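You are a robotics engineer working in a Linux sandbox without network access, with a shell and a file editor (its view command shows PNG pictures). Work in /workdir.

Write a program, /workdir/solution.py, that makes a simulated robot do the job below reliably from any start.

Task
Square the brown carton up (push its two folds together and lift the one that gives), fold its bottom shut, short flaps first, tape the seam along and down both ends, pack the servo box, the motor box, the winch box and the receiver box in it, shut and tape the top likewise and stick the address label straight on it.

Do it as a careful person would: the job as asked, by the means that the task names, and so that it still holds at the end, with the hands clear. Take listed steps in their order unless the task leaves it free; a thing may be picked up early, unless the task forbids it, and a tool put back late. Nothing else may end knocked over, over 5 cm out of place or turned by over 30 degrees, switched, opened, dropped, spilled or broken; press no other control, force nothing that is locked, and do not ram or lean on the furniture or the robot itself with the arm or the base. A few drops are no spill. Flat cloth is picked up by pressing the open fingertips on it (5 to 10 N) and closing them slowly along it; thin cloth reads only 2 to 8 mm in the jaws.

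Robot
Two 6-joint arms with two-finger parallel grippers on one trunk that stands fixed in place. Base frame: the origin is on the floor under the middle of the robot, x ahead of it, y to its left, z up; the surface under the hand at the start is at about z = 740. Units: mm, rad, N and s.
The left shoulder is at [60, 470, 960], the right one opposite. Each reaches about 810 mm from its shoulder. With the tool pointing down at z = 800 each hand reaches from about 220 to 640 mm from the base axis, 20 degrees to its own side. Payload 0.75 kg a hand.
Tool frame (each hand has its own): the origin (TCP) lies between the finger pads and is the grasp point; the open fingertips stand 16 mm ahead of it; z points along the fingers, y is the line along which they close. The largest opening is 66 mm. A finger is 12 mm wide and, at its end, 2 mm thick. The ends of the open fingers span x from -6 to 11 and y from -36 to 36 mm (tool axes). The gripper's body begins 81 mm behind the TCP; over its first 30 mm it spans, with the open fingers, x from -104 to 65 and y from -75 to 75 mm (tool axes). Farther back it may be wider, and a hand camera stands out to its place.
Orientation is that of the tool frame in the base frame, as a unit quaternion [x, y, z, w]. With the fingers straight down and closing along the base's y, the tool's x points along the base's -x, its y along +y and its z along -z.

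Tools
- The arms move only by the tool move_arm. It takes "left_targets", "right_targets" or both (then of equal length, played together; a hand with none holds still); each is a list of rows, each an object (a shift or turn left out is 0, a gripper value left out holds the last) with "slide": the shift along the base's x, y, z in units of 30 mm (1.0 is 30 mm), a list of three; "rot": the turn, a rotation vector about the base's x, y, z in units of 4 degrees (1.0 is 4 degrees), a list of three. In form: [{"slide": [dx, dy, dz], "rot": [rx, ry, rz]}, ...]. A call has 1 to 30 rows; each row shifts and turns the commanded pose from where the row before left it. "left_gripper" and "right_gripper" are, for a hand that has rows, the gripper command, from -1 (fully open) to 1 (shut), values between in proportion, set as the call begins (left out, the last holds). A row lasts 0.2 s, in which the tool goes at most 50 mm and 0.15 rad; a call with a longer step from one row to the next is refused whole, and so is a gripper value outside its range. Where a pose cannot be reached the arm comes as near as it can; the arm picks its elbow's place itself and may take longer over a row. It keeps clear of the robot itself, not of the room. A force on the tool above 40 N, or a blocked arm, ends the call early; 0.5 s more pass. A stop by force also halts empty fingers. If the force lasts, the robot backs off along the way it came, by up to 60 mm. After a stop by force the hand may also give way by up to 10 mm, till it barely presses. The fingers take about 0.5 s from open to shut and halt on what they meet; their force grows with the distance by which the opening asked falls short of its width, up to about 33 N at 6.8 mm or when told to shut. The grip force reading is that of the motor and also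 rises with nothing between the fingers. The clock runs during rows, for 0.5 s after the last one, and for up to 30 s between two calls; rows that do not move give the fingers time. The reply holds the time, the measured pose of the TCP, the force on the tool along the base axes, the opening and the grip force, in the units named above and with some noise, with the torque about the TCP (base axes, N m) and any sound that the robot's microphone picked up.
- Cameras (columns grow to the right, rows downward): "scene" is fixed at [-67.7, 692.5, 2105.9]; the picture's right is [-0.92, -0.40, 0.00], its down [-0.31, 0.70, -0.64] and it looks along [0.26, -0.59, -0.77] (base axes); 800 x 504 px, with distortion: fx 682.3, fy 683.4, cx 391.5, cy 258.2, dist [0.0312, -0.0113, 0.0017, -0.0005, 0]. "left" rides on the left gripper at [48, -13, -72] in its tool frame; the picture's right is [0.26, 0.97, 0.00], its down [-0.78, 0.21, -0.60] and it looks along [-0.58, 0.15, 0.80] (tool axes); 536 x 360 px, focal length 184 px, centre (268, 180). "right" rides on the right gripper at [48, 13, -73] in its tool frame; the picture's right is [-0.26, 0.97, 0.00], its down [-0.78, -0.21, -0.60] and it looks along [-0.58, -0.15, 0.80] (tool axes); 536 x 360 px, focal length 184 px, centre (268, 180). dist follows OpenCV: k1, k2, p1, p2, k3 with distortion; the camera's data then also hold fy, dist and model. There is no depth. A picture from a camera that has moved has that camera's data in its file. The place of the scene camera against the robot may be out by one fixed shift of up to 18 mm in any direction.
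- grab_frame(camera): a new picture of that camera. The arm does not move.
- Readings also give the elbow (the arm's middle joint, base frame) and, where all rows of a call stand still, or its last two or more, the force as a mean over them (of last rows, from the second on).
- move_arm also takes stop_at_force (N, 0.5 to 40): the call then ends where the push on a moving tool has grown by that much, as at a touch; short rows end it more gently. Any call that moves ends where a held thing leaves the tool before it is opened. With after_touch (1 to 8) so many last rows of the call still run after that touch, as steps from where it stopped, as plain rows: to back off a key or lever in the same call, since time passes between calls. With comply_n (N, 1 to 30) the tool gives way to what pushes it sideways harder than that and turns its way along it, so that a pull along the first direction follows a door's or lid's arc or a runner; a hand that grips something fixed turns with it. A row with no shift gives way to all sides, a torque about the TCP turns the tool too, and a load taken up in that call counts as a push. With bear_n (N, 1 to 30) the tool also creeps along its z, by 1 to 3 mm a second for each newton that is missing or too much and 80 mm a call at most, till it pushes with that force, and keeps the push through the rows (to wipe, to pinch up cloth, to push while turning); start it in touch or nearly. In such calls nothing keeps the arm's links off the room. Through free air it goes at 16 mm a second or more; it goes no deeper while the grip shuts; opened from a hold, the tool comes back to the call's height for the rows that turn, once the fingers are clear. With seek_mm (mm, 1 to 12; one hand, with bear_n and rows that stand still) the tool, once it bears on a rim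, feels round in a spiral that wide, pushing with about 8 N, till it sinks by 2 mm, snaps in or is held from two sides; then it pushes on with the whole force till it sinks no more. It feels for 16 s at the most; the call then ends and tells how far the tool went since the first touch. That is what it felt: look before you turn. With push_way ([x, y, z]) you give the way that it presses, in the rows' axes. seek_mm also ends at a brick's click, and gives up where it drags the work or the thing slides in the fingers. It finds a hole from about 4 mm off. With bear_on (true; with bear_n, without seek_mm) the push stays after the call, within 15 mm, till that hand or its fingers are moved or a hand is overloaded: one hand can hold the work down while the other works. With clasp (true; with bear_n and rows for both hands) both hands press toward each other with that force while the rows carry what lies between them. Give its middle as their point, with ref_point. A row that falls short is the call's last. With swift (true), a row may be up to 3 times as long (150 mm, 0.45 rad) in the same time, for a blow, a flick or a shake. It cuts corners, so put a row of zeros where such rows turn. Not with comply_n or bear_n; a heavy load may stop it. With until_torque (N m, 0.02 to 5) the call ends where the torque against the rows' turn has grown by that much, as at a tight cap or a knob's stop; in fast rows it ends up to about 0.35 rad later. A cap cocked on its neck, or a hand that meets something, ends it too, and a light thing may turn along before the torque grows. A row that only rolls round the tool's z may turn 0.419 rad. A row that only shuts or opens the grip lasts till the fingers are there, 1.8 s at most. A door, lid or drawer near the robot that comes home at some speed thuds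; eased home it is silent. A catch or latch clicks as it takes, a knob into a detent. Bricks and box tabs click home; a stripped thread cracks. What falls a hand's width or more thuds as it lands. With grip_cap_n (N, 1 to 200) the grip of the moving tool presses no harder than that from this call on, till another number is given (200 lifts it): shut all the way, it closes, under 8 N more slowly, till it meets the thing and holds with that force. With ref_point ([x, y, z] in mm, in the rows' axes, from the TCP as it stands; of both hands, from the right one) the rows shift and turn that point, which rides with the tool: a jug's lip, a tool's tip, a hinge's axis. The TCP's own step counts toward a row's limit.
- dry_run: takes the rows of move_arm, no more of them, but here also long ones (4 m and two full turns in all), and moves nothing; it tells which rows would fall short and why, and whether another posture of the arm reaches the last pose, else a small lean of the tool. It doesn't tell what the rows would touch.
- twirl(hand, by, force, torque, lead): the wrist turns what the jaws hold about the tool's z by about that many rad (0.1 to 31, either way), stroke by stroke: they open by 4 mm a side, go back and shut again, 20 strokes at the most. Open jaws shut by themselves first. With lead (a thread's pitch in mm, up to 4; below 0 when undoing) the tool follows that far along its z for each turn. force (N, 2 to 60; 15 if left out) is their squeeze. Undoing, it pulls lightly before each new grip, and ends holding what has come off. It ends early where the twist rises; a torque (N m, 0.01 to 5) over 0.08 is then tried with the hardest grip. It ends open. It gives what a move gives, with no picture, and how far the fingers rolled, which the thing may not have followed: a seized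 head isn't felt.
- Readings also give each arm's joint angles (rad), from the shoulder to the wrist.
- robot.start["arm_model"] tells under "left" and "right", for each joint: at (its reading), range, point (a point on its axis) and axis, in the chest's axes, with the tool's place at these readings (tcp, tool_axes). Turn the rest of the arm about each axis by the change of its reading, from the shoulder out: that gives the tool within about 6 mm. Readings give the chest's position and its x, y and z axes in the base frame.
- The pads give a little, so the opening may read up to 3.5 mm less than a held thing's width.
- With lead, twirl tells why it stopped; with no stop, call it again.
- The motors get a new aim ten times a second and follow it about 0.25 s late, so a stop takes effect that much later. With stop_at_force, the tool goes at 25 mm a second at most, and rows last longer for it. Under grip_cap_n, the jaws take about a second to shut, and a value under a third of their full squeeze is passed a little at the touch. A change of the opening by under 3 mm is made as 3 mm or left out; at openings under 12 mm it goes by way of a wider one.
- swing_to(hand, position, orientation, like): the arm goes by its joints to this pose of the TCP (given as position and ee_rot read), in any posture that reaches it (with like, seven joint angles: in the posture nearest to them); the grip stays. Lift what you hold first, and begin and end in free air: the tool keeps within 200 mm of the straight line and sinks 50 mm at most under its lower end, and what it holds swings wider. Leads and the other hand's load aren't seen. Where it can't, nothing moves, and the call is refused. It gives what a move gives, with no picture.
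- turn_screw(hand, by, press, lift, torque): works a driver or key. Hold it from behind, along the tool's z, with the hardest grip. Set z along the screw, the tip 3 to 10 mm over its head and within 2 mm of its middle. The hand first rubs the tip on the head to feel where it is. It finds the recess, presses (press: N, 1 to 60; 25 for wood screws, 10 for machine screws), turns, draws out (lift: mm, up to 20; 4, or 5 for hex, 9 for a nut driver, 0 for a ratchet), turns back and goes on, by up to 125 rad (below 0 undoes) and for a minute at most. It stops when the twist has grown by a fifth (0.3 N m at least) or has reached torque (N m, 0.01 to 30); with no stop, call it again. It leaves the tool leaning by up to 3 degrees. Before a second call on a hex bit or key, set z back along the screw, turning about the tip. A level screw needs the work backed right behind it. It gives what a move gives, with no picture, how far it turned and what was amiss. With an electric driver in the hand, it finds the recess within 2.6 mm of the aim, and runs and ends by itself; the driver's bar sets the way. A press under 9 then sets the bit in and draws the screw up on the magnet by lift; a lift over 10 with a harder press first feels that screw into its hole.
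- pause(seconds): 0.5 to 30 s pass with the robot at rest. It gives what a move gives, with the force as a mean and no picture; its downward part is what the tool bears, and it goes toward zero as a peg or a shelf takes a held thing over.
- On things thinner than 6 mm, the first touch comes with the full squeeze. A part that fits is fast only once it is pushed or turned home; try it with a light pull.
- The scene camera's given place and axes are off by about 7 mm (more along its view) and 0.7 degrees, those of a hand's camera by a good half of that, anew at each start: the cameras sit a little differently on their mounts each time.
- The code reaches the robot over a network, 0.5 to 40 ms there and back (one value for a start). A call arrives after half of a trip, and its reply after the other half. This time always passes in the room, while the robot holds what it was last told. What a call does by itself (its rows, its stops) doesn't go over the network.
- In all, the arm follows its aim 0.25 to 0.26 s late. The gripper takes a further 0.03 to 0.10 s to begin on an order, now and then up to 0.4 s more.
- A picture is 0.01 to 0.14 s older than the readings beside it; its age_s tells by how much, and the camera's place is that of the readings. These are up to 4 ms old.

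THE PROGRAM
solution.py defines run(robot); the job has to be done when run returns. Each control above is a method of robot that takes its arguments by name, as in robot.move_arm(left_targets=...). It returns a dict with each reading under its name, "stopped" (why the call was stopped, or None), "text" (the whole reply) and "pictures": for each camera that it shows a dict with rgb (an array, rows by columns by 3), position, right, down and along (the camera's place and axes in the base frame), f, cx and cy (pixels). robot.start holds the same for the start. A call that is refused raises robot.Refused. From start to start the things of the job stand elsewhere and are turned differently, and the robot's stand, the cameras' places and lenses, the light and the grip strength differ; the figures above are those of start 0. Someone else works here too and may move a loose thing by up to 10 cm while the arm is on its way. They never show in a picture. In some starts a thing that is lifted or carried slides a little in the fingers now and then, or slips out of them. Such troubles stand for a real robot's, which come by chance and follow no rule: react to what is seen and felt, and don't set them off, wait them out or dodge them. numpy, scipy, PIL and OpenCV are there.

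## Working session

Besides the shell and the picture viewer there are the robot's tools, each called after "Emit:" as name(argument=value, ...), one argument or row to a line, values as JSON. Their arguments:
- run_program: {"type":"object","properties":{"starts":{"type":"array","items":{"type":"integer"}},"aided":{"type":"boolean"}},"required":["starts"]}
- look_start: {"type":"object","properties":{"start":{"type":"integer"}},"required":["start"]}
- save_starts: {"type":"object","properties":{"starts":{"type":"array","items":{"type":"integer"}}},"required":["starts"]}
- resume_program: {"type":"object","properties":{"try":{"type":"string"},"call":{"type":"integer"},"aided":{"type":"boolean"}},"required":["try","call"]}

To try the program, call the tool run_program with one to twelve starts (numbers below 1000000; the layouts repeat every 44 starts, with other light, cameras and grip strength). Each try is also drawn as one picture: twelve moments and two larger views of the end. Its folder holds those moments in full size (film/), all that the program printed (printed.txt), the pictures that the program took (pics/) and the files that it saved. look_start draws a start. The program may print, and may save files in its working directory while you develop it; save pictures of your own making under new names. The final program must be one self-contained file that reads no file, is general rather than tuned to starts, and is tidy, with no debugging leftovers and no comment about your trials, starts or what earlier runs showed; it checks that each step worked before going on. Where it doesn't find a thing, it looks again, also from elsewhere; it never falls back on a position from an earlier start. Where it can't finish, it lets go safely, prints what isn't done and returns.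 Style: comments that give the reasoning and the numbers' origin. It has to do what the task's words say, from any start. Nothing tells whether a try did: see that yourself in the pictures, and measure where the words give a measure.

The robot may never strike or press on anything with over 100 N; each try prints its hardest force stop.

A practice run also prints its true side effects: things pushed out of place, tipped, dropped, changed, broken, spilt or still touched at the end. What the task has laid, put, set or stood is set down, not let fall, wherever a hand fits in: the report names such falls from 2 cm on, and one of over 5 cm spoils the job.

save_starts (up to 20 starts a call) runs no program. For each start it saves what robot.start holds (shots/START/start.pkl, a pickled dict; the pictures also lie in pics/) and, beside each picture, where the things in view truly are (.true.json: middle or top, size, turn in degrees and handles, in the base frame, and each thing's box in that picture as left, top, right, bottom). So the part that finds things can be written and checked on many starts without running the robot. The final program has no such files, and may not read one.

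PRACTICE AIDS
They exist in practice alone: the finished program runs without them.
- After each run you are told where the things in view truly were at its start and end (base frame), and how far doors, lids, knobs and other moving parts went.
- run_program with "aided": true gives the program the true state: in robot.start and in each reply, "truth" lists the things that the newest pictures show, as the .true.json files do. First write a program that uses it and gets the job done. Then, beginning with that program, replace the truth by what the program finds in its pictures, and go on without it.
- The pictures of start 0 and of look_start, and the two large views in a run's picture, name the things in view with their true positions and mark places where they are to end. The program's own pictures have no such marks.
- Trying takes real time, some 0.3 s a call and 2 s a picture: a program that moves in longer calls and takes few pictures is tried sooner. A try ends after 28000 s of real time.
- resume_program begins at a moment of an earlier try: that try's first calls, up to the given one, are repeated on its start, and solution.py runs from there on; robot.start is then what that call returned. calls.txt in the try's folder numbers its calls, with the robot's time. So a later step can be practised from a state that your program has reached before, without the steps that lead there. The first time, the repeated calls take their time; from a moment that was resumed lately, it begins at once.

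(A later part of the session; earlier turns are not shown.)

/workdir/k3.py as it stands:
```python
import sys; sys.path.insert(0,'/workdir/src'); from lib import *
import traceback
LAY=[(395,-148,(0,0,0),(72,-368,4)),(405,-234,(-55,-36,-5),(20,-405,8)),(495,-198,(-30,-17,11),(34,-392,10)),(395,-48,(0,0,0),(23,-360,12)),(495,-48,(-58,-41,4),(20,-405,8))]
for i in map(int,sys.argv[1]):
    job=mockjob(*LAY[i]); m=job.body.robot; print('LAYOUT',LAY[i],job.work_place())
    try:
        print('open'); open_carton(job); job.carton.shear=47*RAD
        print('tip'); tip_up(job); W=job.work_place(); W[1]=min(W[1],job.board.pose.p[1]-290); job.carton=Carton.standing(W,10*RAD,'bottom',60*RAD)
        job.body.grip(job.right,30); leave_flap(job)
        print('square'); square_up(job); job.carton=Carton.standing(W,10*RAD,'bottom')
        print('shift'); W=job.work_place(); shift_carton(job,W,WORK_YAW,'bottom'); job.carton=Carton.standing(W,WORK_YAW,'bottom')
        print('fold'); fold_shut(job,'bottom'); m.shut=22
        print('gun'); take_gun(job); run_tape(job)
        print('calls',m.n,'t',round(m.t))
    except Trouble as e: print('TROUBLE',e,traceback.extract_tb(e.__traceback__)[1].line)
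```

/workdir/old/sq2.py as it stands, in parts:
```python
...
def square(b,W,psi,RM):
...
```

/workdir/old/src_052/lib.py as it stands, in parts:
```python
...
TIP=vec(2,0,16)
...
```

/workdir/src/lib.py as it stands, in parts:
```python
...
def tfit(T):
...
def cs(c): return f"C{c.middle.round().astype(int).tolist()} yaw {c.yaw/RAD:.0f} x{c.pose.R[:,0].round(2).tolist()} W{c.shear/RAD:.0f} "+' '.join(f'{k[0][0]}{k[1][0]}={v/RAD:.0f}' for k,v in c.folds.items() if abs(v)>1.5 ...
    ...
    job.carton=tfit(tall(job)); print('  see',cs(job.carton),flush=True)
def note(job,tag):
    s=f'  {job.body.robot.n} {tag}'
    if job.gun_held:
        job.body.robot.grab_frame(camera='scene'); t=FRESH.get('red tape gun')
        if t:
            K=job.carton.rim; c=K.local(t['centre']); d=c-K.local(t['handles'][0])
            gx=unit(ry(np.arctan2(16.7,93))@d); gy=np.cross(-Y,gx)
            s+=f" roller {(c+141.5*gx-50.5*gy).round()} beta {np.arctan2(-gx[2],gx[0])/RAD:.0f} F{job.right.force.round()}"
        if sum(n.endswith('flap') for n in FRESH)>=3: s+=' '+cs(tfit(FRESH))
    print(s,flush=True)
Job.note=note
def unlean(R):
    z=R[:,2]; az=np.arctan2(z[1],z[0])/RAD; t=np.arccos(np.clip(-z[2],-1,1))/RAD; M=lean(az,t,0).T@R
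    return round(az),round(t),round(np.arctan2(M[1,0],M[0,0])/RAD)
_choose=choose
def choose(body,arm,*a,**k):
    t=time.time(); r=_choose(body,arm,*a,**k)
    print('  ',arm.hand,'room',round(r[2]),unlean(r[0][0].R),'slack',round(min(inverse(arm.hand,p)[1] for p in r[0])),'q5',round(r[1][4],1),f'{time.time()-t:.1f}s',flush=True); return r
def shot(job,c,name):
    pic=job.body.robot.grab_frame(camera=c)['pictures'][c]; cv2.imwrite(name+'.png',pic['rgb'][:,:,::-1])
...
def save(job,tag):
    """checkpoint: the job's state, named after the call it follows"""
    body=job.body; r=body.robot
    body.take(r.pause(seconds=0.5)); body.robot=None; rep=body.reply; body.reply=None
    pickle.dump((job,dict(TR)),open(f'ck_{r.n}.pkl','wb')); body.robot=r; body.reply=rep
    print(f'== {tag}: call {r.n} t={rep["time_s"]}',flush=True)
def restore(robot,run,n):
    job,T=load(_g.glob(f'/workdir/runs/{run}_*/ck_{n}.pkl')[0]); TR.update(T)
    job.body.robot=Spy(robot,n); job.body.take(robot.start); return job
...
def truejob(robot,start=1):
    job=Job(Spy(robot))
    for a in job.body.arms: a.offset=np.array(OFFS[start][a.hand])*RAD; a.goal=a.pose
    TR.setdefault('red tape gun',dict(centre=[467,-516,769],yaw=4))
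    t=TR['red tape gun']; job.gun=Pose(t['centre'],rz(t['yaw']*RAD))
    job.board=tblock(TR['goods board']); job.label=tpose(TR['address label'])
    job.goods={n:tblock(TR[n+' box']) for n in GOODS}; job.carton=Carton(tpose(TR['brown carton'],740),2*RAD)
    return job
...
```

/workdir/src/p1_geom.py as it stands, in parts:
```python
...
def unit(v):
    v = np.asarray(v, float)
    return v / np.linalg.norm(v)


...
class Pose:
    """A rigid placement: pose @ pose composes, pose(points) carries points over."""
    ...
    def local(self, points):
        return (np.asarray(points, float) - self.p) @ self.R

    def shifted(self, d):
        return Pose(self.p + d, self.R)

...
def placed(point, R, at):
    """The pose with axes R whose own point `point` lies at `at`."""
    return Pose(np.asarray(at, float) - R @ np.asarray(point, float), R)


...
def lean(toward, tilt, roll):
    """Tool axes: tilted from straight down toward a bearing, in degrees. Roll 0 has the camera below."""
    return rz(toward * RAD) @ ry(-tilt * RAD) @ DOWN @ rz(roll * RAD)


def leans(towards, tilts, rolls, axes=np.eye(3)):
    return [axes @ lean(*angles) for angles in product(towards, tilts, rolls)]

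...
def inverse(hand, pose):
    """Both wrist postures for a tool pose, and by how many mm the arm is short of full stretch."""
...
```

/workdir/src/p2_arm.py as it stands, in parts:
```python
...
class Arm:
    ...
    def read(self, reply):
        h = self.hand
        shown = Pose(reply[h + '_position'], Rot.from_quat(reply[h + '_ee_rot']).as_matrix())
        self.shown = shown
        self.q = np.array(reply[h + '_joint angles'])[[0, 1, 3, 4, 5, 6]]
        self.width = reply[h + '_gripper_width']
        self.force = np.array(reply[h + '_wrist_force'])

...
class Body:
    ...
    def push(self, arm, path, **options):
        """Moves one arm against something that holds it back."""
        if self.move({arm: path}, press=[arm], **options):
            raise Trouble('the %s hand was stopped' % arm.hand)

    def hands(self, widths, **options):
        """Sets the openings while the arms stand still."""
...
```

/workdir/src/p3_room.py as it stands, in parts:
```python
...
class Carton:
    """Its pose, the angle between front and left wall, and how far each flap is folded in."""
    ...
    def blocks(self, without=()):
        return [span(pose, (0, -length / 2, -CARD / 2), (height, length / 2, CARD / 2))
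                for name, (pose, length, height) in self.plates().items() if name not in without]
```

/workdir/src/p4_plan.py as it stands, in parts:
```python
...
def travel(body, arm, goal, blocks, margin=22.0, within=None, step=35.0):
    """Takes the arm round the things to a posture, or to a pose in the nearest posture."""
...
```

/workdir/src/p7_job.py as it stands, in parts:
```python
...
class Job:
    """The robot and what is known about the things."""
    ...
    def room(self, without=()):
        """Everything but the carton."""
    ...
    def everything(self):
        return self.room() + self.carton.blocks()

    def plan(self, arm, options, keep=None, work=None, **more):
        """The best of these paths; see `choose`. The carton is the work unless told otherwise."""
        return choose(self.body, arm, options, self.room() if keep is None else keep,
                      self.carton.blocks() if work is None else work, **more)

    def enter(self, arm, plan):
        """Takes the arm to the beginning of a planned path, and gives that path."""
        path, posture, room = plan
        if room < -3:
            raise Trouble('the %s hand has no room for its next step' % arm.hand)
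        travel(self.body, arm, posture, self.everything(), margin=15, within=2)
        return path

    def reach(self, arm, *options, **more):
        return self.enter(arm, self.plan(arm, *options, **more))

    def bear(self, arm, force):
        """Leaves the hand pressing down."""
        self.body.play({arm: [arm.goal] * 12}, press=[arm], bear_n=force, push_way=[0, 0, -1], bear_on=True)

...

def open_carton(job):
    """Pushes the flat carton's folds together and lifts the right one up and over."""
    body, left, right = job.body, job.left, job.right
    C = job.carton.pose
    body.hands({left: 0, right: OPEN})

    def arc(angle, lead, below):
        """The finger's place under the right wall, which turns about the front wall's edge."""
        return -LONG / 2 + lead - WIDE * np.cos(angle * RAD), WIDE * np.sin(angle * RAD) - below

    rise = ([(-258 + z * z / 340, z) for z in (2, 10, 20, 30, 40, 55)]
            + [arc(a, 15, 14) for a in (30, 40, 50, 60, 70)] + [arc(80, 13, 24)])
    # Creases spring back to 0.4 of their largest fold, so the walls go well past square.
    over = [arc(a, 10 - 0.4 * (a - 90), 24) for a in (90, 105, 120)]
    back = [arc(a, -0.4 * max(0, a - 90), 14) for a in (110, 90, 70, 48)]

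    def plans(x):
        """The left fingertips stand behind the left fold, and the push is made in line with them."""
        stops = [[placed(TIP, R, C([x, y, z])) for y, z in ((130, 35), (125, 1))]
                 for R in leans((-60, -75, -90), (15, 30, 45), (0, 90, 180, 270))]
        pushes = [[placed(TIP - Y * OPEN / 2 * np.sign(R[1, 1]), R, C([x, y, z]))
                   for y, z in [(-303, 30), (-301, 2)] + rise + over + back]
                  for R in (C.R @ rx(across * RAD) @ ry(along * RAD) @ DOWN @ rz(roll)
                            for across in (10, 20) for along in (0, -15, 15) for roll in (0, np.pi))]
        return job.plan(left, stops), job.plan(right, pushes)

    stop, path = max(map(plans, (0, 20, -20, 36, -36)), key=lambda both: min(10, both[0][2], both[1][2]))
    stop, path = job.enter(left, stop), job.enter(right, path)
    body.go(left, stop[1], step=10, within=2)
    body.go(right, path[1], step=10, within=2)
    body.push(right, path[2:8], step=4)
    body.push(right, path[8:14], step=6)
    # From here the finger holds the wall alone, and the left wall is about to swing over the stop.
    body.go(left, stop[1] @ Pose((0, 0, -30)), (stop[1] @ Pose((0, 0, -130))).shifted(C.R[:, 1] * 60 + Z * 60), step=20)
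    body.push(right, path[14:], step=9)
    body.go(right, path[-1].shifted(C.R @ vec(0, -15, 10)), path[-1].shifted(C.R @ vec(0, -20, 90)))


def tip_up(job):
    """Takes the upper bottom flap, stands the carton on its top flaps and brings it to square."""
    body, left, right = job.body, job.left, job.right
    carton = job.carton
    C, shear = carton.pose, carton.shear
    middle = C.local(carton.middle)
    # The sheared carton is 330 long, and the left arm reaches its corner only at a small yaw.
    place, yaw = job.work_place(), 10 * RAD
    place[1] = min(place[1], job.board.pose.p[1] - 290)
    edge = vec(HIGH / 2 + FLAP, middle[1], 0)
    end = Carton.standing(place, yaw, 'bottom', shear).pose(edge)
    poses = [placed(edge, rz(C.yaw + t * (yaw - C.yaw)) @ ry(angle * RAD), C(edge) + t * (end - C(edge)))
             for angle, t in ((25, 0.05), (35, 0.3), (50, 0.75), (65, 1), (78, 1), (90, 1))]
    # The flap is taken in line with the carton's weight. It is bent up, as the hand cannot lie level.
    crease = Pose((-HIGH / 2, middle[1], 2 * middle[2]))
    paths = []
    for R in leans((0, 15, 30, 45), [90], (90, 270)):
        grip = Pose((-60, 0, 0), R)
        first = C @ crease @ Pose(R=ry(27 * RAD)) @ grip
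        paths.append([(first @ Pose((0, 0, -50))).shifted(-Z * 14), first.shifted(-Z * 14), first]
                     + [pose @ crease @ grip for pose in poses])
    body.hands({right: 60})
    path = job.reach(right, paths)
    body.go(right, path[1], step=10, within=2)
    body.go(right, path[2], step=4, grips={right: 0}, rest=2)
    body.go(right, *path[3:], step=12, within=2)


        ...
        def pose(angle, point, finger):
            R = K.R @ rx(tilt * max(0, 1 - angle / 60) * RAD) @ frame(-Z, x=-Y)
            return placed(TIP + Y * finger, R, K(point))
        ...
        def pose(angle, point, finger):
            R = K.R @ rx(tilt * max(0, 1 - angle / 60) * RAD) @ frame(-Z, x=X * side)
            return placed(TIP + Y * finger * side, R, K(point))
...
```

```bash
cd /workdir; python3 - <<'E'
s=open('src/p7_job.py').read()
a=s.index("def open_carton(job):"); b=s.index("def tip_up(job):")
new='''def open_carton(job):
    """Pushes the flat carton's folds together and lifts the right one up and over."""
    body, left, right = job.body, job.left, job.right
    C = job.carton.pose
    body.hands({left: 0, right: OPEN})

    def arc(angle, lead, below):
        """The finger's place under the right wall, which turns about the front wall's edge."""
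        return -LONG / 2 + lead - WIDE * np.cos(angle * RAD), WIDE * np.sin(angle * RAD) - below

    rise = ([(-258 + z * z / 340, z) for z in (2, 10, 20, 30, 40, 55)]
            + [arc(a, 15, 14) for a in (30, 40, 50, 60, 70)] + [arc(83, 10, 14)])
    # Creases spring back to about half of their largest fold, so the walls go well past square.
    over = [arc(a, 10 - 0.35 * (a - 83), 16) for a in (95, 110, 127, 110, 92)]
    risen = Carton(C, 82 * RAD).blocks()

    def plans(x):
        """The left fingertips stand behind the left fold, and the push is made in line with them."""
        stops = [[placed(TIP, R, C([x, y, z])) for y, z in ((136, 35), (126, 1))]
                 for R in leans((-75, -90, -105), (30, 35), (30, 120, 150, 180, 210), C.R)]
        pushes = [[placed(TIP - Y * OPEN / 2 * np.sign(R[1, 1]), R, C([x, y, z]))
                   for y, z in [(-303, 30), (-301, 2)] + rise + over]
                  for R in (C.R @ rx(20 * RAD) @ ry(along * RAD) @ DOWN @ rz(roll)
                            for along in (0, -15, 15) for roll in (0, np.pi))]
        return job.plan(left, stops, job.room() + risen), job.plan(right, pushes)

    stop, path = max(map(plans, (0, 20, -20, 36, -36)), key=lambda both: min(10, both[0][2], both[1][2]))
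    stop, path = job.enter(left, stop), job.enter(right, path)
    body.go(left, stop[1], step=10, within=2)
    body.go(right, path[1], step=10, within=2)
    body.push(right, path[2:8], step=4)
    body.push(right, path[8:14], step=6)
    job.note('risen')
    # The other finger now presses on top, so that the table's friction can take the left hand's place.
    job.bear(right, 14)
    job.note('borne')
    body.go(left, stop[1] @ Pose((0, 0, -30)), (stop[1] @ Pose((0, 0, -130))).shifted(C.R[:, 1] * 60 + Z * 60), step=20)
    job.note('left away')
    body.push(right, path[14:17], step=7, bear_n=12, push_way=[0, 0, -1])
    job.note('over')
    body.push(right, path[17:], step=9, bear_n=12, push_way=[0, 0, -1])
    job.note('back')
    body.go(right, *[right.pose.shifted(C.R @ vec(0, y, z)) for y, z in ((-45, 5), (-110, 10), (-120, 70))])


'''
open('src/p7_job.py','w').write(s[:a]+new+s[b:])
s=open('src/lib.py').read()
a=s.index("def note(job,tag):"); b=s.index("Job.note=note")
s=s[:a]+'''def note(job,tag):
    s=f'  {job.body.robot.n} {tag}'
    job.body.robot.grab_frame(camera='scene'); t=FRESH.get('red tape gun')
    if job.gun_held and t:
        K=job.carton.rim; c=K.local(t['centre']); d=c-K.local(t['handles'][0])
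        gx=unit(ry(np.arctan2(16.7,93))@d); gy=np.cross(-Y,gx)
        s+=f" roller {(c+141.5*gx-50.5*gy).round()} beta {np.arctan2(-gx[2],gx[0])/RAD:.0f}"
    s+=f" R{job.right.pose(TIP).round().astype(int).tolist()} F{job.right.force.round().astype(int).tolist()}"
    if sum(n.startswith('brown carton') for n in FRESH)>=4: s+=' '+cs(tfit(FRESH))
    print(s,flush=True)
'''+s[b:]
s=s.replace("    print('  ',arm.hand,'room'","    if LOUD: print('  ',arm.hand,'room'").replace("q5',round(r[1][4],1),f'{time.time()-t:.1f}s',flush=True); return r","q5',round(r[1][4],1),f'{time.time()-t:.1f}s',flush=True)\n    return r")
s=s.replace("_choose=choose","""LOUD=False
_enter=Job.enter
def _ent(job,arm,plan):
    r=plan; print('  ',arm.hand,'room',round(r[2]),unlean(r[0][0].R),'slack',round(min(inverse(arm.hand,p)[1] for p in r[0])),'q5',round(r[1][4],1),flush=True); return _enter(job,arm,plan)
Job.enter=_ent
_choose=choose""")
open('src/lib.py','w').write(s)
E
python3 k3.py 01234 2>&1 | grep -v '^   ' | tr '\n' ' '
```

```text
LAYOUT (395, -148, (0, 0, 0), (72, -368, 4)) [ 345. -160.] open tip square shift fold gun calls 89 t 224 LAYOUT (405, -234, (-55, -36, -5), (20, -405, 8)) [ 355. -249.] open TROUBLE the left arm has no posture for its next step stop, path = max(map(plans, (0, 20, -20, 36, -36)), key=lambda both: min(10, both[0][2], both[1][2])) LAYOUT (495, -198, (-30, -17, 11), (34, -392, 10)) [ 445. -213.] open tip square shift fold gun calls 86 t 209 LAYOUT (395, -48, (0, 0, 0), (23, -360, 12)) [ 345. -138.] open tip square shift fold gun calls 89 t 225 LAYOUT (495, -48, (-58, -41, 4), (20, -405, 8)) [ 445. -140.] open tip square shift fold gun calls 88 t 226 
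```

```bash
cd /workdir; python3 - <<'E'
s=open('src/p7_job.py').read()
s=s.replace("stop, path = max(map(plans, (0, 20, -20, 36, -36)), key=lambda both: min(10, both[0][2], both[1][2]))","stop, path = max(possible(plans, (0, -20, 20, -36, 36)), key=lambda both: min(10, both[0][2], both[1][2]))")
s=s.replace("(30, 35), (30, 120","(30, 35, 42), (30, 120")
open('src/p7_job.py','w').write(s)
open('src/p4_plan.py','a').write('''

def possible(plan, cases):
    """What `plan` gives for those cases that it can deal with."""
    found = []
    for case in cases:
        try:
            found.append(plan(case))
        except Trouble as trouble:
            last = trouble
    if not found:
        raise last
    return found
''')
E
python3 k3.py 1 | head -4
```

```text
LAYOUT (405, -234, (-55, -36, -5), (20, -405, 8)) [ 355. -249.]
open
   left room 10 (-80, 35, 120) slack 39 q5 0.6
   right room 15 (123, 25, 125) slack 224 q5 1.0Traceback (most recent call last):
  File "/workdir/k3.py", line 8, in <module>
    print('tip'); tip_up(job); W=job.work_place(); W[1]=min(W[1],job.board.pose.p[1]-290); job.carton=Carton.standing(W,10*RAD,'bottom',60*RAD)
                  ~~~~~~^^^^^
  File "/workdir/src/p7_job.py", line 146, in tip_up
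    path = job.reach(right, paths)
  File "/workdir/src/p7_job.py", line 57, in reach
    return self.enter(arm, self.plan(arm, *options, **more))
           ~~~~~~~~~~^^^^^^^^^^^^^^^^^^^^^^^^^^^^^^^^^^^^^^^
  File "/workdir/src/lib.py", line 71, in _ent
    r=plan; print('  ',arm.hand,'room',round(r[2]),unlean(r[0][0].R),'slack',round(min(inverse(arm.hand,p)[1] for p in r[0])),'q5',round(r[1][4],1),flush=True); return _enter(job,arm,plan)
            ~~~~~^^^^^^^^^^^^^^^^^^^^^^^^^^^^^^^^^^^^^^^^^^^^^^^^^^^^^^^^^^^^^^^^^^^^^^^^^^^^^^^^^^^^^^^^^^^^^^^^^^^^^^^^^^^^^^^^^^^^^^^^^^^^^^^^^^^^^^^^^^^^^^
BrokenPipeError: [Errno 32] Broken pipe
Exception ignored on flushing sys.stdout:
BrokenPipeError: [Errno 32] Broken pipe
```

Emit:
run_program(
  starts=[1],
  aided=true,
)

```text
start 1: the program ran to its end; ended at 32 s after 20 calls; force stops 1, the hardest at 40 N; side effects: post carton right is still touched; post carton left is still touched; picture: runs/054_start1/film.png
truly, at the start (base frame, mm): brown carton middle [395.0, -148.0, 742.0], turned -90.0 degrees; servo box middle [289.0, 159.0, 765.0], turned -96.0 degrees; brown carton inside top [350.0, -148.0, 828.0], turned -90.0 degrees; motor box middle [279.0, 59.0, 769.0], turned -96.0 degrees; winch box middle [382.0, 149.0, 767.0], turned -96.0 degrees; receiver box middle [372.0, 50.0, 761.0], turned -96.0 degrees; address label middle [519.0, 82.0, 815.0], turned -90.0 degrees; goods board middle [331.0, 104.0, 744.0], turned -96.0 degrees; brown carton back wall middle [395.0, -318.0, 752.0], turned to 178.0 degrees (shut 90.0, open 0.0); brown carton back bottom flap middle [301.0, -318.0, 752.0], turned to 0.0 degrees (shut 90.0, open 0.0); brown carton left wall middle [395.0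, -113.0, 749.0], turned to 2.0 degrees (shut 90.0, open 0.0); brown carton front bottom flap middle [301.0, -148.0, 742.0], turned to 0.0 degrees (shut 90.0, open 0.0); brown carton left bottom flap middle [305.0, -113.0, 749.0], turned to 0.0 degrees (shut 90.0, open 0.0); brown carton right wall middle [395.0, -353.0, 745.0], turned to 2.0 degrees (shut 90.0, open 0.0); brown carton right bottom flap middle [305.0, -353.0, 745.0], turned to -0.0 degrees (shut 90.0, open 0.0); brown carton back top flap middle [489.0, -318.0, 752.0], turned to 0.0 degrees (shut 90.0, open 0.0)
truly, at the end (base frame, mm): brown carton middle [401.0, -125.0, 786.0], turned -88.0 degrees; servo box middle [289.0, 159.0, 765.0], turned -96.0 degrees; brown carton inside top [355.0, -95.0, 867.0], turned -88.0 degrees; motor box middle [279.0, 59.0, 769.0], turned -96.0 degrees; winch box middle [382.0, 149.0, 767.0], turned -96.0 degrees; receiver box middle [372.0, 50.0, 761.0], turned -96.0 degrees; address label middle [520.0, 82.0, 815.0], turned -89.0 degrees; brown carton right wall middle [409.0, -314.0, 865.0], turned to 2.0 degrees (shut 90.0, open 0.0); brown carton right top flap middle [499.0, -310.0, 865.0], turned to -0.1 degrees (shut 90.0, open 0.0); brown carton back wall middle [407.0, -279.0, 858.0], turned to 178.0 degrees (shut 90.0, open 0.0); brown carton left wall middle [399.0, -90.0, 779.0], turned to 2.0 degrees (shut 90.0, open 0.0); brown carton left top flap middle [489.0, -86.0, 779.0], turned to 0.0 degrees (shut 90.0, open 0.0); brown carton back top flap middle [501.0, -275.0, 858.0], turned to 0.0 degrees (shut 90.0, open 0.0); brown carton right bottom flap middle [319.0, -318.0, 865.0], turned to -0.1 degrees (shut 90.0, open 0.0); brown carton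 front top flap middle [495.0, -121.0, 786.0], turned to 0.0 degrees (shut 90.0, open 0.0); label feeder middle [546.0, 82.0, 777.0], turned -89.0 degrees
truly, parts that move: brown carton back wall turns from 90 (shut) to 0 (open) degrees: 178 at the start, 178 to 178 on the way, 178 at the end; brown carton back bottom flap turns from 90 (shut) to 0 (open) degrees: 0 at the start, 0 to 0 on the way, 0 at the end; brown carton left wall turns from 90 (shut) to 0 (open) degrees: 2 at the start, 2 to 2 on the way, 2 at the end; brown carton front bottom flap turns from 90 (shut) to 0 (open) degrees: 0 at the start, 0 to 0 on the way, 0 at the end; brown carton left bottom flap turns from 90 (shut) to 0 (open) degrees: 0 at the start, 0 to 0 on the way, 0 at the end; brown carton right wall turns from 90 (shut) to 0 (open) degrees: 2 at the start, 2 to 2 on the way, 2 at the end; brown carton right bottom flap turns from 90 (shut) to 0 (open) degrees: -0 at the start, -0.1 to -0 on the way, -0.1 at the end; brown carton back top flap turns from 90 (shut) to 0 (open) degrees: 0 at the start, 0 to 0 on the way, 0 at the end
   left room 3 (-75, 35, 30) slack 100 q5 0.5
   right room 12 (52, 25, 55) slack 183 q5 0.5
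   >>20 stopped in row 17 (left hand): the force on the tool passed its limit at 40 N (the readings are from after the stop); the commanded pose is now the measured one
TROUBLE the right hand was stopped ["open_carton(job); job.see_carton(); save(job,'opened')", 'body.push(right, path[8:14], step=6)', "raise Trouble('the %s hand was stopped' % arm.hand)"]
```

```bash
cd /workdir; cat runs/054_start1/calls.txt | tail -8 | tr '\n' ';'; cat > solution.py <<'E'
import sys; sys.path.insert(0,'/workdir/src'); from lib import *
import traceback
def run(robot):
    job=truejob(robot); body,left,right=job.body,job.left,job.right
    C=job.carton.pose
    body.hands({left:0,right:OPEN})
    RL=C.R@lean(-90,35,180); RR=C.R@rx(20*RAD)@DOWN
    F=TIP-Y*OPEN/2*np.sign(RR[1,1])
    lp=lambda y,z,R=RL: placed(TIP,R,C([30,y,z])); rp=lambda y,z: placed(F,RR,C([30,y,z]))
    travel(body,left,lp(136,35),job.everything(),margin=10,within=2); travel(body,right,rp(-303,30),job.everything(),margin=10,within=2)
    body.go(left,lp(130,8),step=10,within=2); job.bear(left,5); print('left table',C.local(left.pose(TIP)))
    body.go(right,rp(-303,5),step=10,within=2); body.push(right,[right.goal]*8,bear_n=4,push_way=[0,0,-1]); z0=C.local(right.pose(F))[2]; print('right table',z0)
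    def th():
        body.robot.grab_frame(camera='scene'); return [t['now'] for n,t in FRESH.items() if n.endswith('wall')],TR['brown carton']['centre']
    for h,f in ((2,12),(2,25),(6.5,12),(8,12),(9.5,12),(6.5,25),(8,25),(9.5,25)):
        body.go(right,rp(-303,z0+25)); body.go(right,rp(-297,z0+h),step=8,within=0.8)
        body.push(right,[right.goal]*14,bear_n=f,push_way=C.R[:,1].tolist())
        a=C.local(right.pose(F)); g=right.pose
        body.push(right,[g.shifted(Z*25)],step=2,bear_n=f,push_way=C.R[:,1].tolist())
        t=th(); print(h,f,'at',a-Z*z0,'then',C.local(right.pose(F))-Z*z0,'F',right.force.round(),'L',C.local(left.pose(TIP)),t,flush=True)
        if 4<t[0][0]<176: break
        body.go(right,rp(-290,z0+h+5),step=5); body.go(right,rp(-305,z0+h+5),step=8)
E
```

```text
13 18.0 s move_arm;14 18.9 s move_arm;15 19.6 s move_arm;16 20.7 s move_arm;17 21.5 s move_arm;18 22.2 s move_arm;19 28.1 s move_arm;20 31.9 s move_arm;
```

Emit:
run_program(
  starts=[1],
  aided=true,
)

```text
start 1: the program ran to its end; ended at 238 s after 120 calls; force stops 5, the hardest at 41 N; side effects: post label is still touched; picture: runs/055_start1/film.png
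truly, at the start (base frame, mm): brown carton middle [395.0, -148.0, 742.0], turned -90.0 degrees; servo box middle [289.0, 159.0, 765.0], turned -96.0 degrees; brown carton inside top [350.0, -148.0, 828.0], turned -90.0 degrees; motor box middle [279.0, 59.0, 769.0], turned -96.0 degrees; winch box middle [382.0, 149.0, 767.0], turned -96.0 degrees; receiver box middle [372.0, 50.0, 761.0], turned -96.0 degrees; address label middle [519.0, 82.0, 815.0], turned -90.0 degrees; goods board middle [331.0, 104.0, 744.0], turned -96.0 degrees; brown carton back wall middle [395.0, -318.0, 752.0], turned to 178.0 degrees (shut 90.0, open 0.0); brown carton back bottom flap middle [301.0, -318.0, 752.0], turned to 0.0 degrees (shut 90.0, open 0.0); brown carton left wall middle [395.0, -113.0, 749.0], turned to 2.0 degrees (shut 90.0, open 0.0); brown carton front bottom flap middle [301.0, -148.0, 742.0], turned to 0.0 degrees (shut 90.0, open 0.0); brown carton left bottom flap middle [305.0, -113.0, 749.0], turned to 0.0 degrees (shut 90.0, open 0.0); brown carton right wall middle [395.0, -353.0, 745.0], turned to 2.0 degrees (shut 90.0, open 0.0); brown carton right bottom flap middle [305.0, -353.0, 745.0], turned to -0.0 degrees (shut 90.0, open 0.0); brown carton back top flap middle [489.0, -318.0, 752.0], turned to 0.0 degrees (shut 90.0, open 0.0)
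truly, at the end (base frame, mm): brown carton middle [399.0, -90.0, 742.0], turned -91.0 degrees; servo box middle [280.0, 179.0, 765.0], turned -90.0 degrees; brown carton inside top [354.0, -89.0, 828.0], turned -91.0 degrees; motor box middle [281.0, 79.0, 769.0], turned -89.0 degrees; winch box middle [374.0, 179.0, 767.0], turned -90.0 degrees; receiver box middle [374.0, 79.0, 761.0], turned -90.0 degrees; address label middle [536.0, 99.0, 815.0], turned -89.0 degrees; brown carton left top flap middle [489.0, -58.0, 748.0], turned to 0.3 degrees (shut 90.0, open 0.0); brown carton left wall middle [400.0, -55.0, 749.0], turned to 2.0 degrees (shut 90.0, open 0.0); brown carton front top flap middle [493.0, -93.0, 742.0], turned to 0.1 degrees (shut 90.0, open 0.0); red tape gun middle [474.0, -517.0, 769.0], turned 3.0 degrees; brown carton right wall middle [394.0, -296.0, 745.0], turned to 2.0 degrees (shut 90.0, open 0.0); label feeder middle [558.0, 94.0, 777.0], turned -91.0 degrees; brown carton right top flap middle [484.0, -298.0, 745.0], turned to -0.0 degrees (shut 90.0, open 0.0); brown carton left bottom flap middle [310.0, -53.0, 749.0], turned to -0.0 degrees (shut 90.0, open 0.0); brown carton back wall middle [395.0, -260.0, 752.0], turned to 178.0 degrees (shut 90.0, open 0.0)
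truly, parts that move: brown carton back wall turns from 90 (shut) to 0 (open) degrees: 178 at the start, 177 to 178 on the way, 178 at the end; brown carton back bottom flap turns from 90 (shut) to 0 (open) degrees: 0 at the start, 0 to 0.1 on the way, 0.1 at the end; brown carton left wall turns from 90 (shut) to 0 (open) degrees: 2 at the start, 2 to 3 on the way, 2 at the end; brown carton front bottom flap turns from 90 (shut) to 0 (open) degrees: 0 at the start, 0 to 0 on the way, 0 at the end; brown carton left bottom flap turns from 90 (shut) to 0 (open) degrees: 0 at the start, 0 to 0 on the way, -0 at the end; brown carton right wall turns from 90 (shut) to 0 (open) degrees: 2 at the start, 2 to 3 on the way, 2 at the end; brown carton right bottom flap turns from 90 (shut) to 0 (open) degrees: -0 at the start, -0.1 to -0 on the way, -0.1 at the end; brown carton back top flap turns from 90 (shut) to 0 (open) degrees: 0 at the start, 0 to 0.1 on the way, 0.1 at the end
   >>13 stopped in row 1 (left hand): the force on the tool passed its limit at 40 N (the readings are from after the stop); the commanded pose is now the measured one
left table [ 37.7 125.6  16. ]
right table 4.959004440241188
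2 12 at [  22.9 -243.7    0.4] then [  20.  -233.5   19. ] F [ -4. -22.  -8.] L [ 38.2 125.1  15.7] ([2.0, 2.0, 178.0], [396.0, -92.0, 747.0])
2 25 at [  22.  -235.1    1.4] then [  24.3 -232.2   16.8] F [ -5. -35.  -7.] L [ 40.5 125.1  16.2] ([2.0, 2.0, 178.0], [398.0, -91.0, 746.0])
6.5 12 at [  29.9 -227.4    7.9] then [ 41.6 -40.1  44.4] F [-10.  -6.   1.] L [ 40.6 125.2  15.8] ([2.0, 178.0, 2.0], [399.0, -90.0, 742.0])
   >>53 stopped in row 5 (right hand): the force on the tool passed its limit at 40 N (the readings are from after the stop) (hand on the other arm); the commanded pose is now the measured one
8 12 at [  30.3 -230.8   10.8] then [ 36.6 -54.2  45.4] F [-8. -7.  2.] L [ 46.8 129.3  16.5] ([2.0, 178.0, 2.0], [399.0, -90.0, 742.0])
9.5 12 at [  32.8 -228.4   13.7] then [ 43.5 -41.1  49.9] F [-9. -6.  2.] L [ 48.1 130.3  16.4] ([2.0, 178.0, 2.0], [399.0, -90.0, 742.0])
   >>79 stopped in row 5 (right hand): the force on the tool passed its limit at 40 N (the readings are from after the stop) (hand on the other arm); the commanded pose is now the measured one
6.5 25 at [  29.5 -220.2    5.4] then [38.6  1.  39. ] F [-9. -8.  1.] L [ 53.3 134.   17.4] ([2.0, 178.0], [399.0, -90.0, 742.0])
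   >>92 stopped in row 4 (right hand): the force on the tool passed its limit at 41 N (the readings are from after the stop) (hand on the other arm); the commanded pose is now the measured one
8 25 at [  36.7 -221.4   13.4] then [45.5  5.8 46.3] F [-9. -8.  2.] L [ 55.  136.1  18.3] ([2.0, 178.0], [399.0, -90.0, 742.0])
9.5 25 at [  25.3 -221.4   11.3] then [32.9 -0.4 45.3] F [-9. -8.  3.] L [ 55.1 135.6  18.9] ([2.0, 178.0], [399.0, -90.0, 742.0])
   >>118 stopped in row 4 (right hand): the force on the tool passed its limit at 41 N (the readings are from after the stop) (hand on the other arm); the commanded pose is now the measured one
```

```bash
cd /workdir; cat > solution.py <<'E'
import sys; sys.path.insert(0,'/workdir/src'); from lib import *
import traceback
def run(robot):
    job=truejob(robot); body,left,right=job.body,job.left,job.right
    C=job.carton.pose
    body.hands({left:0,right:OPEN})
    RL=C.R@lean(-75,35,30); RR=C.R@rx(20*RAD)@DOWN
    F=TIP-Y*OPEN/2*np.sign(RR[1,1])
    lp=lambda y,z,R=RL: placed(TIP,R,C([36,y,z])); rp=lambda y,z: placed(F,RR,C([36,y,z]))
    travel(body,left,lp(136,35),job.everything(),margin=10,within=2); travel(body,right,rp(-303,30),job.everything(),margin=10,within=2)
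    body.go(left,lp(130,10),step=10,within=2); job.bear(left,5); print('left table',C.local(left.pose(TIP)))
    body.go(right,rp(-303,8),step=10,within=2); body.push(right,[right.goal]*8,bear_n=4,push_way=[0,0,-1]); z0=C.local(right.pose(F))[2]; print('right table',z0)
    def th():
        body.robot.grab_frame(camera='scene'); return [t['now'] for n,t in FRESH.items() if n.endswith('wall')],TR['brown carton']['centre']
    save(job,'ready')
    for h,y in ((1,-265),(6,-272),(7.5,-272),(6,-260),(7.5,-260),(9,-260)):
        body.go(right,rp(-303,z0+25)); body.go(right,rp(-297,z0+h),step=8,within=0.8)
        body.push(right,[rp(y,z0+h)],step=4)
        a=C.local(right.pose(F))
        body.push(right,[rp(y+2,z0+h+28)],step=2)
        t=th(); print(h,y,'at',a-Z*z0,'then',C.local(right.pose(F))-Z*z0,'F',right.force.round(),'L',C.local(left.pose(TIP)),t,flush=True)
        if 4<t[0][0]<176: break
        body.push(right,[rp(y,z0+h+3)],step=5); body.go(right,rp(-305,z0+h+3),step=8)
E
```

```text
(no output)
```

Emit:
run_program(
  starts=[1],
  aided=true,
)

```text
start 1: the program ran to its end; ended at 104 s after 81 calls; force stops 0; side effects: post carton left is still touched; picture: runs/056_start1/film.png
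truly, at the start (base frame, mm): brown carton middle [395.0, -148.0, 742.0], turned -90.0 degrees; servo box middle [289.0, 159.0, 765.0], turned -96.0 degrees; brown carton inside top [350.0, -148.0, 828.0], turned -90.0 degrees; motor box middle [279.0, 59.0, 769.0], turned -96.0 degrees; winch box middle [382.0, 149.0, 767.0], turned -96.0 degrees; receiver box middle [372.0, 50.0, 761.0], turned -96.0 degrees; address label middle [519.0, 82.0, 815.0], turned -90.0 degrees; goods board middle [331.0, 104.0, 744.0], turned -96.0 degrees; brown carton back wall middle [395.0, -318.0, 752.0], turned to 178.0 degrees (shut 90.0, open 0.0); brown carton back bottom flap middle [301.0, -318.0, 752.0], turned to 0.0 degrees (shut 90.0, open 0.0); brown carton left wall middle [395.0, -113.0, 749.0], turned to 2.0 degrees (shut 90.0, open 0.0); brown carton front bottom flap middle [301.0, -148.0, 742.0], turned to 0.0 degrees (shut 90.0, open 0.0); brown carton left bottom flap middle [305.0, -113.0, 749.0], turned to 0.0 degrees (shut 90.0, open 0.0); brown carton right wall middle [395.0, -353.0, 745.0], turned to 2.0 degrees (shut 90.0, open 0.0); brown carton right bottom flap middle [305.0, -353.0, 745.0], turned to -0.0 degrees (shut 90.0, open 0.0); brown carton back top flap middle [489.0, -318.0, 752.0], turned to 0.0 degrees (shut 90.0, open 0.0)
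truly, at the end (base frame, mm): brown carton middle [399.0, -143.0, 742.0], turned -92.0 degrees; servo box middle [289.0, 159.0, 765.0], turned -96.0 degrees; brown carton inside top [355.0, -142.0, 828.0], turned -92.0 degrees; motor box middle [279.0, 59.0, 769.0], turned -96.0 degrees; winch box middle [382.0, 149.0, 767.0], turned -96.0 degrees; receiver box middle [372.0, 50.0, 761.0], turned -96.0 degrees; address label middle [519.0, 82.0, 815.0], turned -90.0 degrees; brown carton right top flap middle [481.0, -352.0, 745.0], turned to -0.0 degrees (shut 90.0, open 0.0); brown carton right wall middle [392.0, -348.0, 745.0], turned to 2.0 degrees (shut 90.0, open 0.0); brown carton left wall middle [401.0, -108.0, 749.0], turned to 2.0 degrees (shut 90.0, open 0.0); red tape gun middle [474.0, -516.0, 769.0], turned 3.0 degrees; brown carton left top flap middle [491.0, -112.0, 749.0], turned to 0.0 degrees (shut 90.0, open 0.0); brown carton back top flap middle [487.0, -317.0, 752.0], turned to 0.1 degrees (shut 90.0, open 0.0); brown carton back wall middle [393.0, -313.0, 752.0], turned to 178.0 degrees (shut 90.0, open 0.0); brown carton front top flap middle [493.0, -147.0, 742.0], turned to 0.0 degrees (shut 90.0, open 0.0); label feeder middle [545.0, 82.0, 777.0], turned -90.0 degrees
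truly, parts that move: brown carton back wall turns from 90 (shut) to 0 (open) degrees: 178 at the start, 178 to 178 on the way, 178 at the end; brown carton back bottom flap turns from 90 (shut) to 0 (open) degrees: 0 at the start, 0 to 0 on the way, 0 at the end; brown carton left wall turns from 90 (shut) to 0 (open) degrees: 2 at the start, 2 to 2 on the way, 2 at the end; brown carton front bottom flap turns from 90 (shut) to 0 (open) degrees: 0 at the start, 0 to 0 on the way, 0 at the end; brown carton left bottom flap turns from 90 (shut) to 0 (open) degrees: 0 at the start, 0 to 0 on the way, 0 at the end; brown carton right wall turns from 90 (shut) to 0 (open) degrees: 2 at the start, 2 to 2 on the way, 2 at the end; brown carton right bottom flap turns from 90 (shut) to 0 (open) degrees: -0 at the start, -0 to -0 on the way, -0 at the end; brown carton back top flap turns from 90 (shut) to 0 (open) degrees: 0 at the start, 0 to 0.1 on the way, 0.1 at the end
left table [ 37.  128.6   6.2]
right table 4.189111456195519
== ready: call 16 t=22.7
1 -265 at [  36.3 -278.5    0.1] then [  41.  -277.5   27.9] F [ -1. -12.  -6.] L [ 49.7 135.4   6.1] ([2.0, 2.0, 178.0], [397.0, -136.0, 750.0])
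6 -272 at [  38.7 -275.5    6.5] then [  39.2 -271.6   33.7] F [ 0.  0. -7.] L [ 43.3 127.3   6.9] ([2.0, 2.0, 178.0], [397.0, -142.0, 742.0])
7.5 -272 at [  38.9 -273.2    7.8] then [  39.7 -268.7   37.2] F [ 0. -0. -7.] L [ 43.9 127.    6.5] ([2.0, 2.0, 178.0], [397.0, -142.0, 742.0])
6 -260 at [  37.3 -277.3    4.7] then [  41.9 -274.    35.5] F [ -1. -13.  -7.] L [ 55.9 136.9   6. ] ([2.0, 2.0, 178.0], [400.0, -133.0, 751.0])
7.5 -260 at [  40.1 -259.1    9.4] then [  39.7 -257.6   38. ] F [-1.  0. -7.] L [ 44.9 126.6   6.3] ([2.0, 178.0, 2.0], [399.0, -143.0, 742.0])
9 -260 at [  42.3 -260.5   10.4] then [  39.7 -258.9   37.1] F [ 0. -1. -8.] L [ 44.9 125.7   7. ] ([2.0, 178.0, 2.0], [399.0, -143.0, 742.0])
```

```bash
cd /workdir; cat > solution.py <<'E'
import sys; sys.path.insert(0,'/workdir/src'); from lib import *
import traceback
def run(robot):
    job=restore(robot,'056',16); body,left,right=job.body,job.left,job.right
    C=job.carton.pose
    RL=C.R@lean(-75,35,30); RR=C.R@rx(20*RAD)@DOWN
    F=TIP-Y*OPEN/2*np.sign(RR[1,1])
    def th():
        body.robot.grab_frame(camera='scene'); return [t['now'] for n,t in FRESH.items() if n.endswith('wall')][0],TR['brown carton']['centre']
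    def attempt(x,h,y):
        rp=lambda y,z: placed(F,RR,C([x,y,z]))
        body.go(right,rp(-303,25)); body.go(right,rp(-297,h),step=8,within=1.5)
        body.push(right,[rp(y,h)],step=4)
        a=C.local(right.pose(F)); f=right.force.round(),left.force.round(); t0=th()
        body.push(right,[rp(y+2,h+28)],step=2)
        t=th(); print(x,h,y,'at',a,*f,t0,'then',C.local(right.pose(F)),right.force.round(),'L',C.local(left.pose(TIP)),t,flush=True)
        body.push(right,[rp(y,h+3)],step=5); body.go(right,rp(-305,h+3),step=8)
        return 4<t[0]<176
    body.push(right,[right.goal.shifted(-Z*12)],step=2); print('pressed',C.local(right.pose(F)),right.force.round())
    body.push(left,[left.goal.shifted(-Z*12)],step=2); print('pressed',C.local(left.pose(TIP)),left.force.round())
    for y in (-255,-243,-232):
        if attempt(36,3,y): return
E
```

```text
(no output)
```

Emit:
resume_program(
  try="056_start1",
  call=16,
  aided=true,
)

```text
start 1: the program crashed; ended at 25 s after 1 calls; force stops 1, the hardest at 40 N; side effects: post gun is still touched; picture: runs/057_start1/film.png
truly, at the start (base frame, mm): brown carton middle [395.0, -148.0, 742.0], turned -90.0 degrees; servo box middle [289.0, 159.0, 765.0], turned -96.0 degrees; brown carton inside top [350.0, -148.0, 828.0], turned -90.0 degrees; motor box middle [279.0, 59.0, 769.0], turned -96.0 degrees; winch box middle [382.0, 149.0, 767.0], turned -96.0 degrees; receiver box middle [372.0, 50.0, 761.0], turned -96.0 degrees; address label middle [519.0, 82.0, 815.0], turned -90.0 degrees; goods board middle [331.0, 104.0, 744.0], turned -96.0 degrees; brown carton back wall middle [395.0, -318.0, 752.0], turned to 178.0 degrees (shut 90.0, open 0.0); brown carton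 back bottom flap middle [301.0, -318.0, 752.0], turned to 0.0 degrees (shut 90.0, open 0.0); brown carton left wall middle [395.0, -113.0, 749.0], turned to 2.0 degrees (shut 90.0, open 0.0); brown carton front bottom flap middle [301.0, -148.0, 742.0], turned to 0.0 degrees (shut 90.0, open 0.0); brown carton left bottom flap middle [305.0, -113.0, 749.0], turned to 0.0 degrees (shut 90.0, open 0.0); brown carton right wall middle [395.0, -353.0, 745.0], turned to 2.0 degrees (shut 90.0, open 0.0); brown carton right bottom flap middle [305.0, -353.0, 745.0], turned to -0.0 degrees (shut 90.0, open 0.0); brown carton back top flap middle [489.0, -318.0, 752.0], turned to 0.0 degrees (shut 90.0, open 0.0)
truly, at the end (base frame, mm): brown carton middle [395.0, -148.0, 742.0], turned -90.0 degrees; servo box middle [289.0, 159.0, 765.0], turned -96.0 degrees; brown carton inside top [350.0, -148.0, 828.0], turned -90.0 degrees; motor box middle [279.0, 59.0, 769.0], turned -96.0 degrees; winch box middle [382.0, 149.0, 767.0], turned -96.0 degrees; receiver box middle [372.0, 50.0, 761.0], turned -96.0 degrees; address label middle [519.0, 82.0, 815.0], turned -90.0 degrees; brown carton right wall middle [395.0, -353.0, 745.0], turned to 2.0 degrees (shut 90.0, open 0.0); brown carton left wall middle [395.0, -113.0, 749.0], turned to 2.0 degrees (shut 90.0, open 0.0); red tape gun middle [479.0, -516.0, 769.0], turned 2.0 degrees; brown carton back wall middle [395.0, -318.0, 752.0], turned to 178.0 degrees (shut 90.0, open 0.0); brown carton left top flap middle [485.0, -113.0, 749.0], turned to 0.0 degrees (shut 90.0, open 0.0); brown carton back top flap middle [489.0, -318.0, 752.0], turned to 0.0 degrees (shut 90.0, open 0.0); brown carton front top flap middle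 [489.0, -148.0, 742.0], turned to 0.0 degrees (shut 90.0, open 0.0); goods board middle [331.0, 104.0, 744.0], turned -96.0 degrees; brown carton right bottom flap middle [305.0, -353.0, 745.0], turned to -0.0 degrees (shut 90.0, open 0.0)
truly, parts that move: brown carton back wall turns from 90 (shut) to 0 (open) degrees: 178 at the start, 178 to 178 on the way, 178 at the end; brown carton back bottom flap turns from 90 (shut) to 0 (open) degrees: 0 at the start, 0 to 0 on the way, 0 at the end; brown carton left wall turns from 90 (shut) to 0 (open) degrees: 2 at the start, 2 to 2 on the way, 2 at the end; brown carton front bottom flap turns from 90 (shut) to 0 (open) degrees: 0 at the start, 0 to 0 on the way, 0 at the end; brown carton left bottom flap turns from 90 (shut) to 0 (open) degrees: 0 at the start, 0 to 0 on the way, 0 at the end; brown carton right wall turns from 90 (shut) to 0 (open) degrees: 2 at the start, 2 to 2 on the way, 2 at the end; brown carton right bottom flap turns from 90 (shut) to 0 (open) degrees: -0 at the start, -0 to -0 on the way, -0 at the end; brown carton back top flap turns from 90 (shut) to 0 (open) degrees: 0 at the start, 0 to 0 on the way, 0 at the end
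   >>17 stopped in row 6 (right hand): the force on the tool passed its limit at 40 N (the readings are from after the stop); the commanded pose is now the measured one
Traceback (most recent call last):
  File "solution.py", line 19, in run
    body.push(right,[right.goal.shifted(-Z*12)],step=2); print('pressed',C.local(right.pose(F)),right.force.round())
    ~~~~~~~~~^^^^^^^^^^^^^^^^^^^^^^^^^^^^^^^^^^^^^^^^^^
  File "/workdir/src/p2_arm.py", line 126, in push
    raise Trouble('the %s hand was stopped' % arm.hand)
lib.Trouble: the right hand was stopped
```

```bash
cd /workdir; cat > solution.py <<'E'
import sys; sys.path.insert(0,'/workdir/src'); from lib import *
import traceback
def run(robot):
    job=truejob(robot); body,left,right=job.body,job.left,job.right
    C=job.carton.pose
    body.hands({left:0,right:OPEN})
    def th():
        body.robot.grab_frame(camera='scene'); return [t['now'] for n,t in FRESH.items() if n.endswith('wall')][0],TR['brown carton']['centre']
    for x,ys in ((36,(-258,-246)),(64,(-270,-260,-250))):
        RL=job.reach(left,[[placed(TIP,R,C([x,y,z])) for y,z in ((136,35),(126,1))] for R in leans((-75,-90,-105),(30,35),(30,150,180,210),C.R)])[0].R
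        RR=job.reach(right,[[placed(TIP-Y*33*np.sign(R[1,1]),R,C([x,y,z])) for y,z in ((-303,30),(-301,2))] for R in (C.R@rx(a*RAD)@ry(b*RAD)@DOWN@rz(r) for a in (10,) for b in (0,-15,15) for r in (0,np.pi))])[0].R
        F=TIP-Y*33*np.sign(RR[1,1]); rp=lambda y,z: placed(F,RR,C([x,y,z]))
        body.go(left,placed(TIP,RL,C([x,130,8])),step=10,within=2); job.bear(left,5); print('left table',C.local(left.pose(TIP)))
        body.go(right,rp(-303,6),step=10,within=2); body.push(right,[right.goal]*8,bear_n=4,push_way=[0,0,-1]); print('right table',C.local(right.pose(F)))
        h=3
        for y in ys:
            body.go(right,rp(-303,25)); body.go(right,rp(-297,h),step=8,within=1.5)
            body.push(right,[rp(y,h)],step=4)
            a=C.local(right.pose(F)); f=right.force.round(),left.force.round(); t0=th()
            body.push(right,[rp(y+2,h+28)],step=2)
            t=th(); print(x,h,y,'at',a,*f,t0,'then',C.local(right.pose(F)),right.force.round(),'L',C.local(left.pose(TIP)),t,flush=True)
            if 4<t[0]<176: return
            body.push(right,[rp(y,h+3)],step=5); body.go(right,rp(-305,h+3),step=8)
        body.go(left,left.pose.shifted(Z*60+Y*8)); body.go(right,right.pose.shifted(Z*50))
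E
```

```text
(no output)
```

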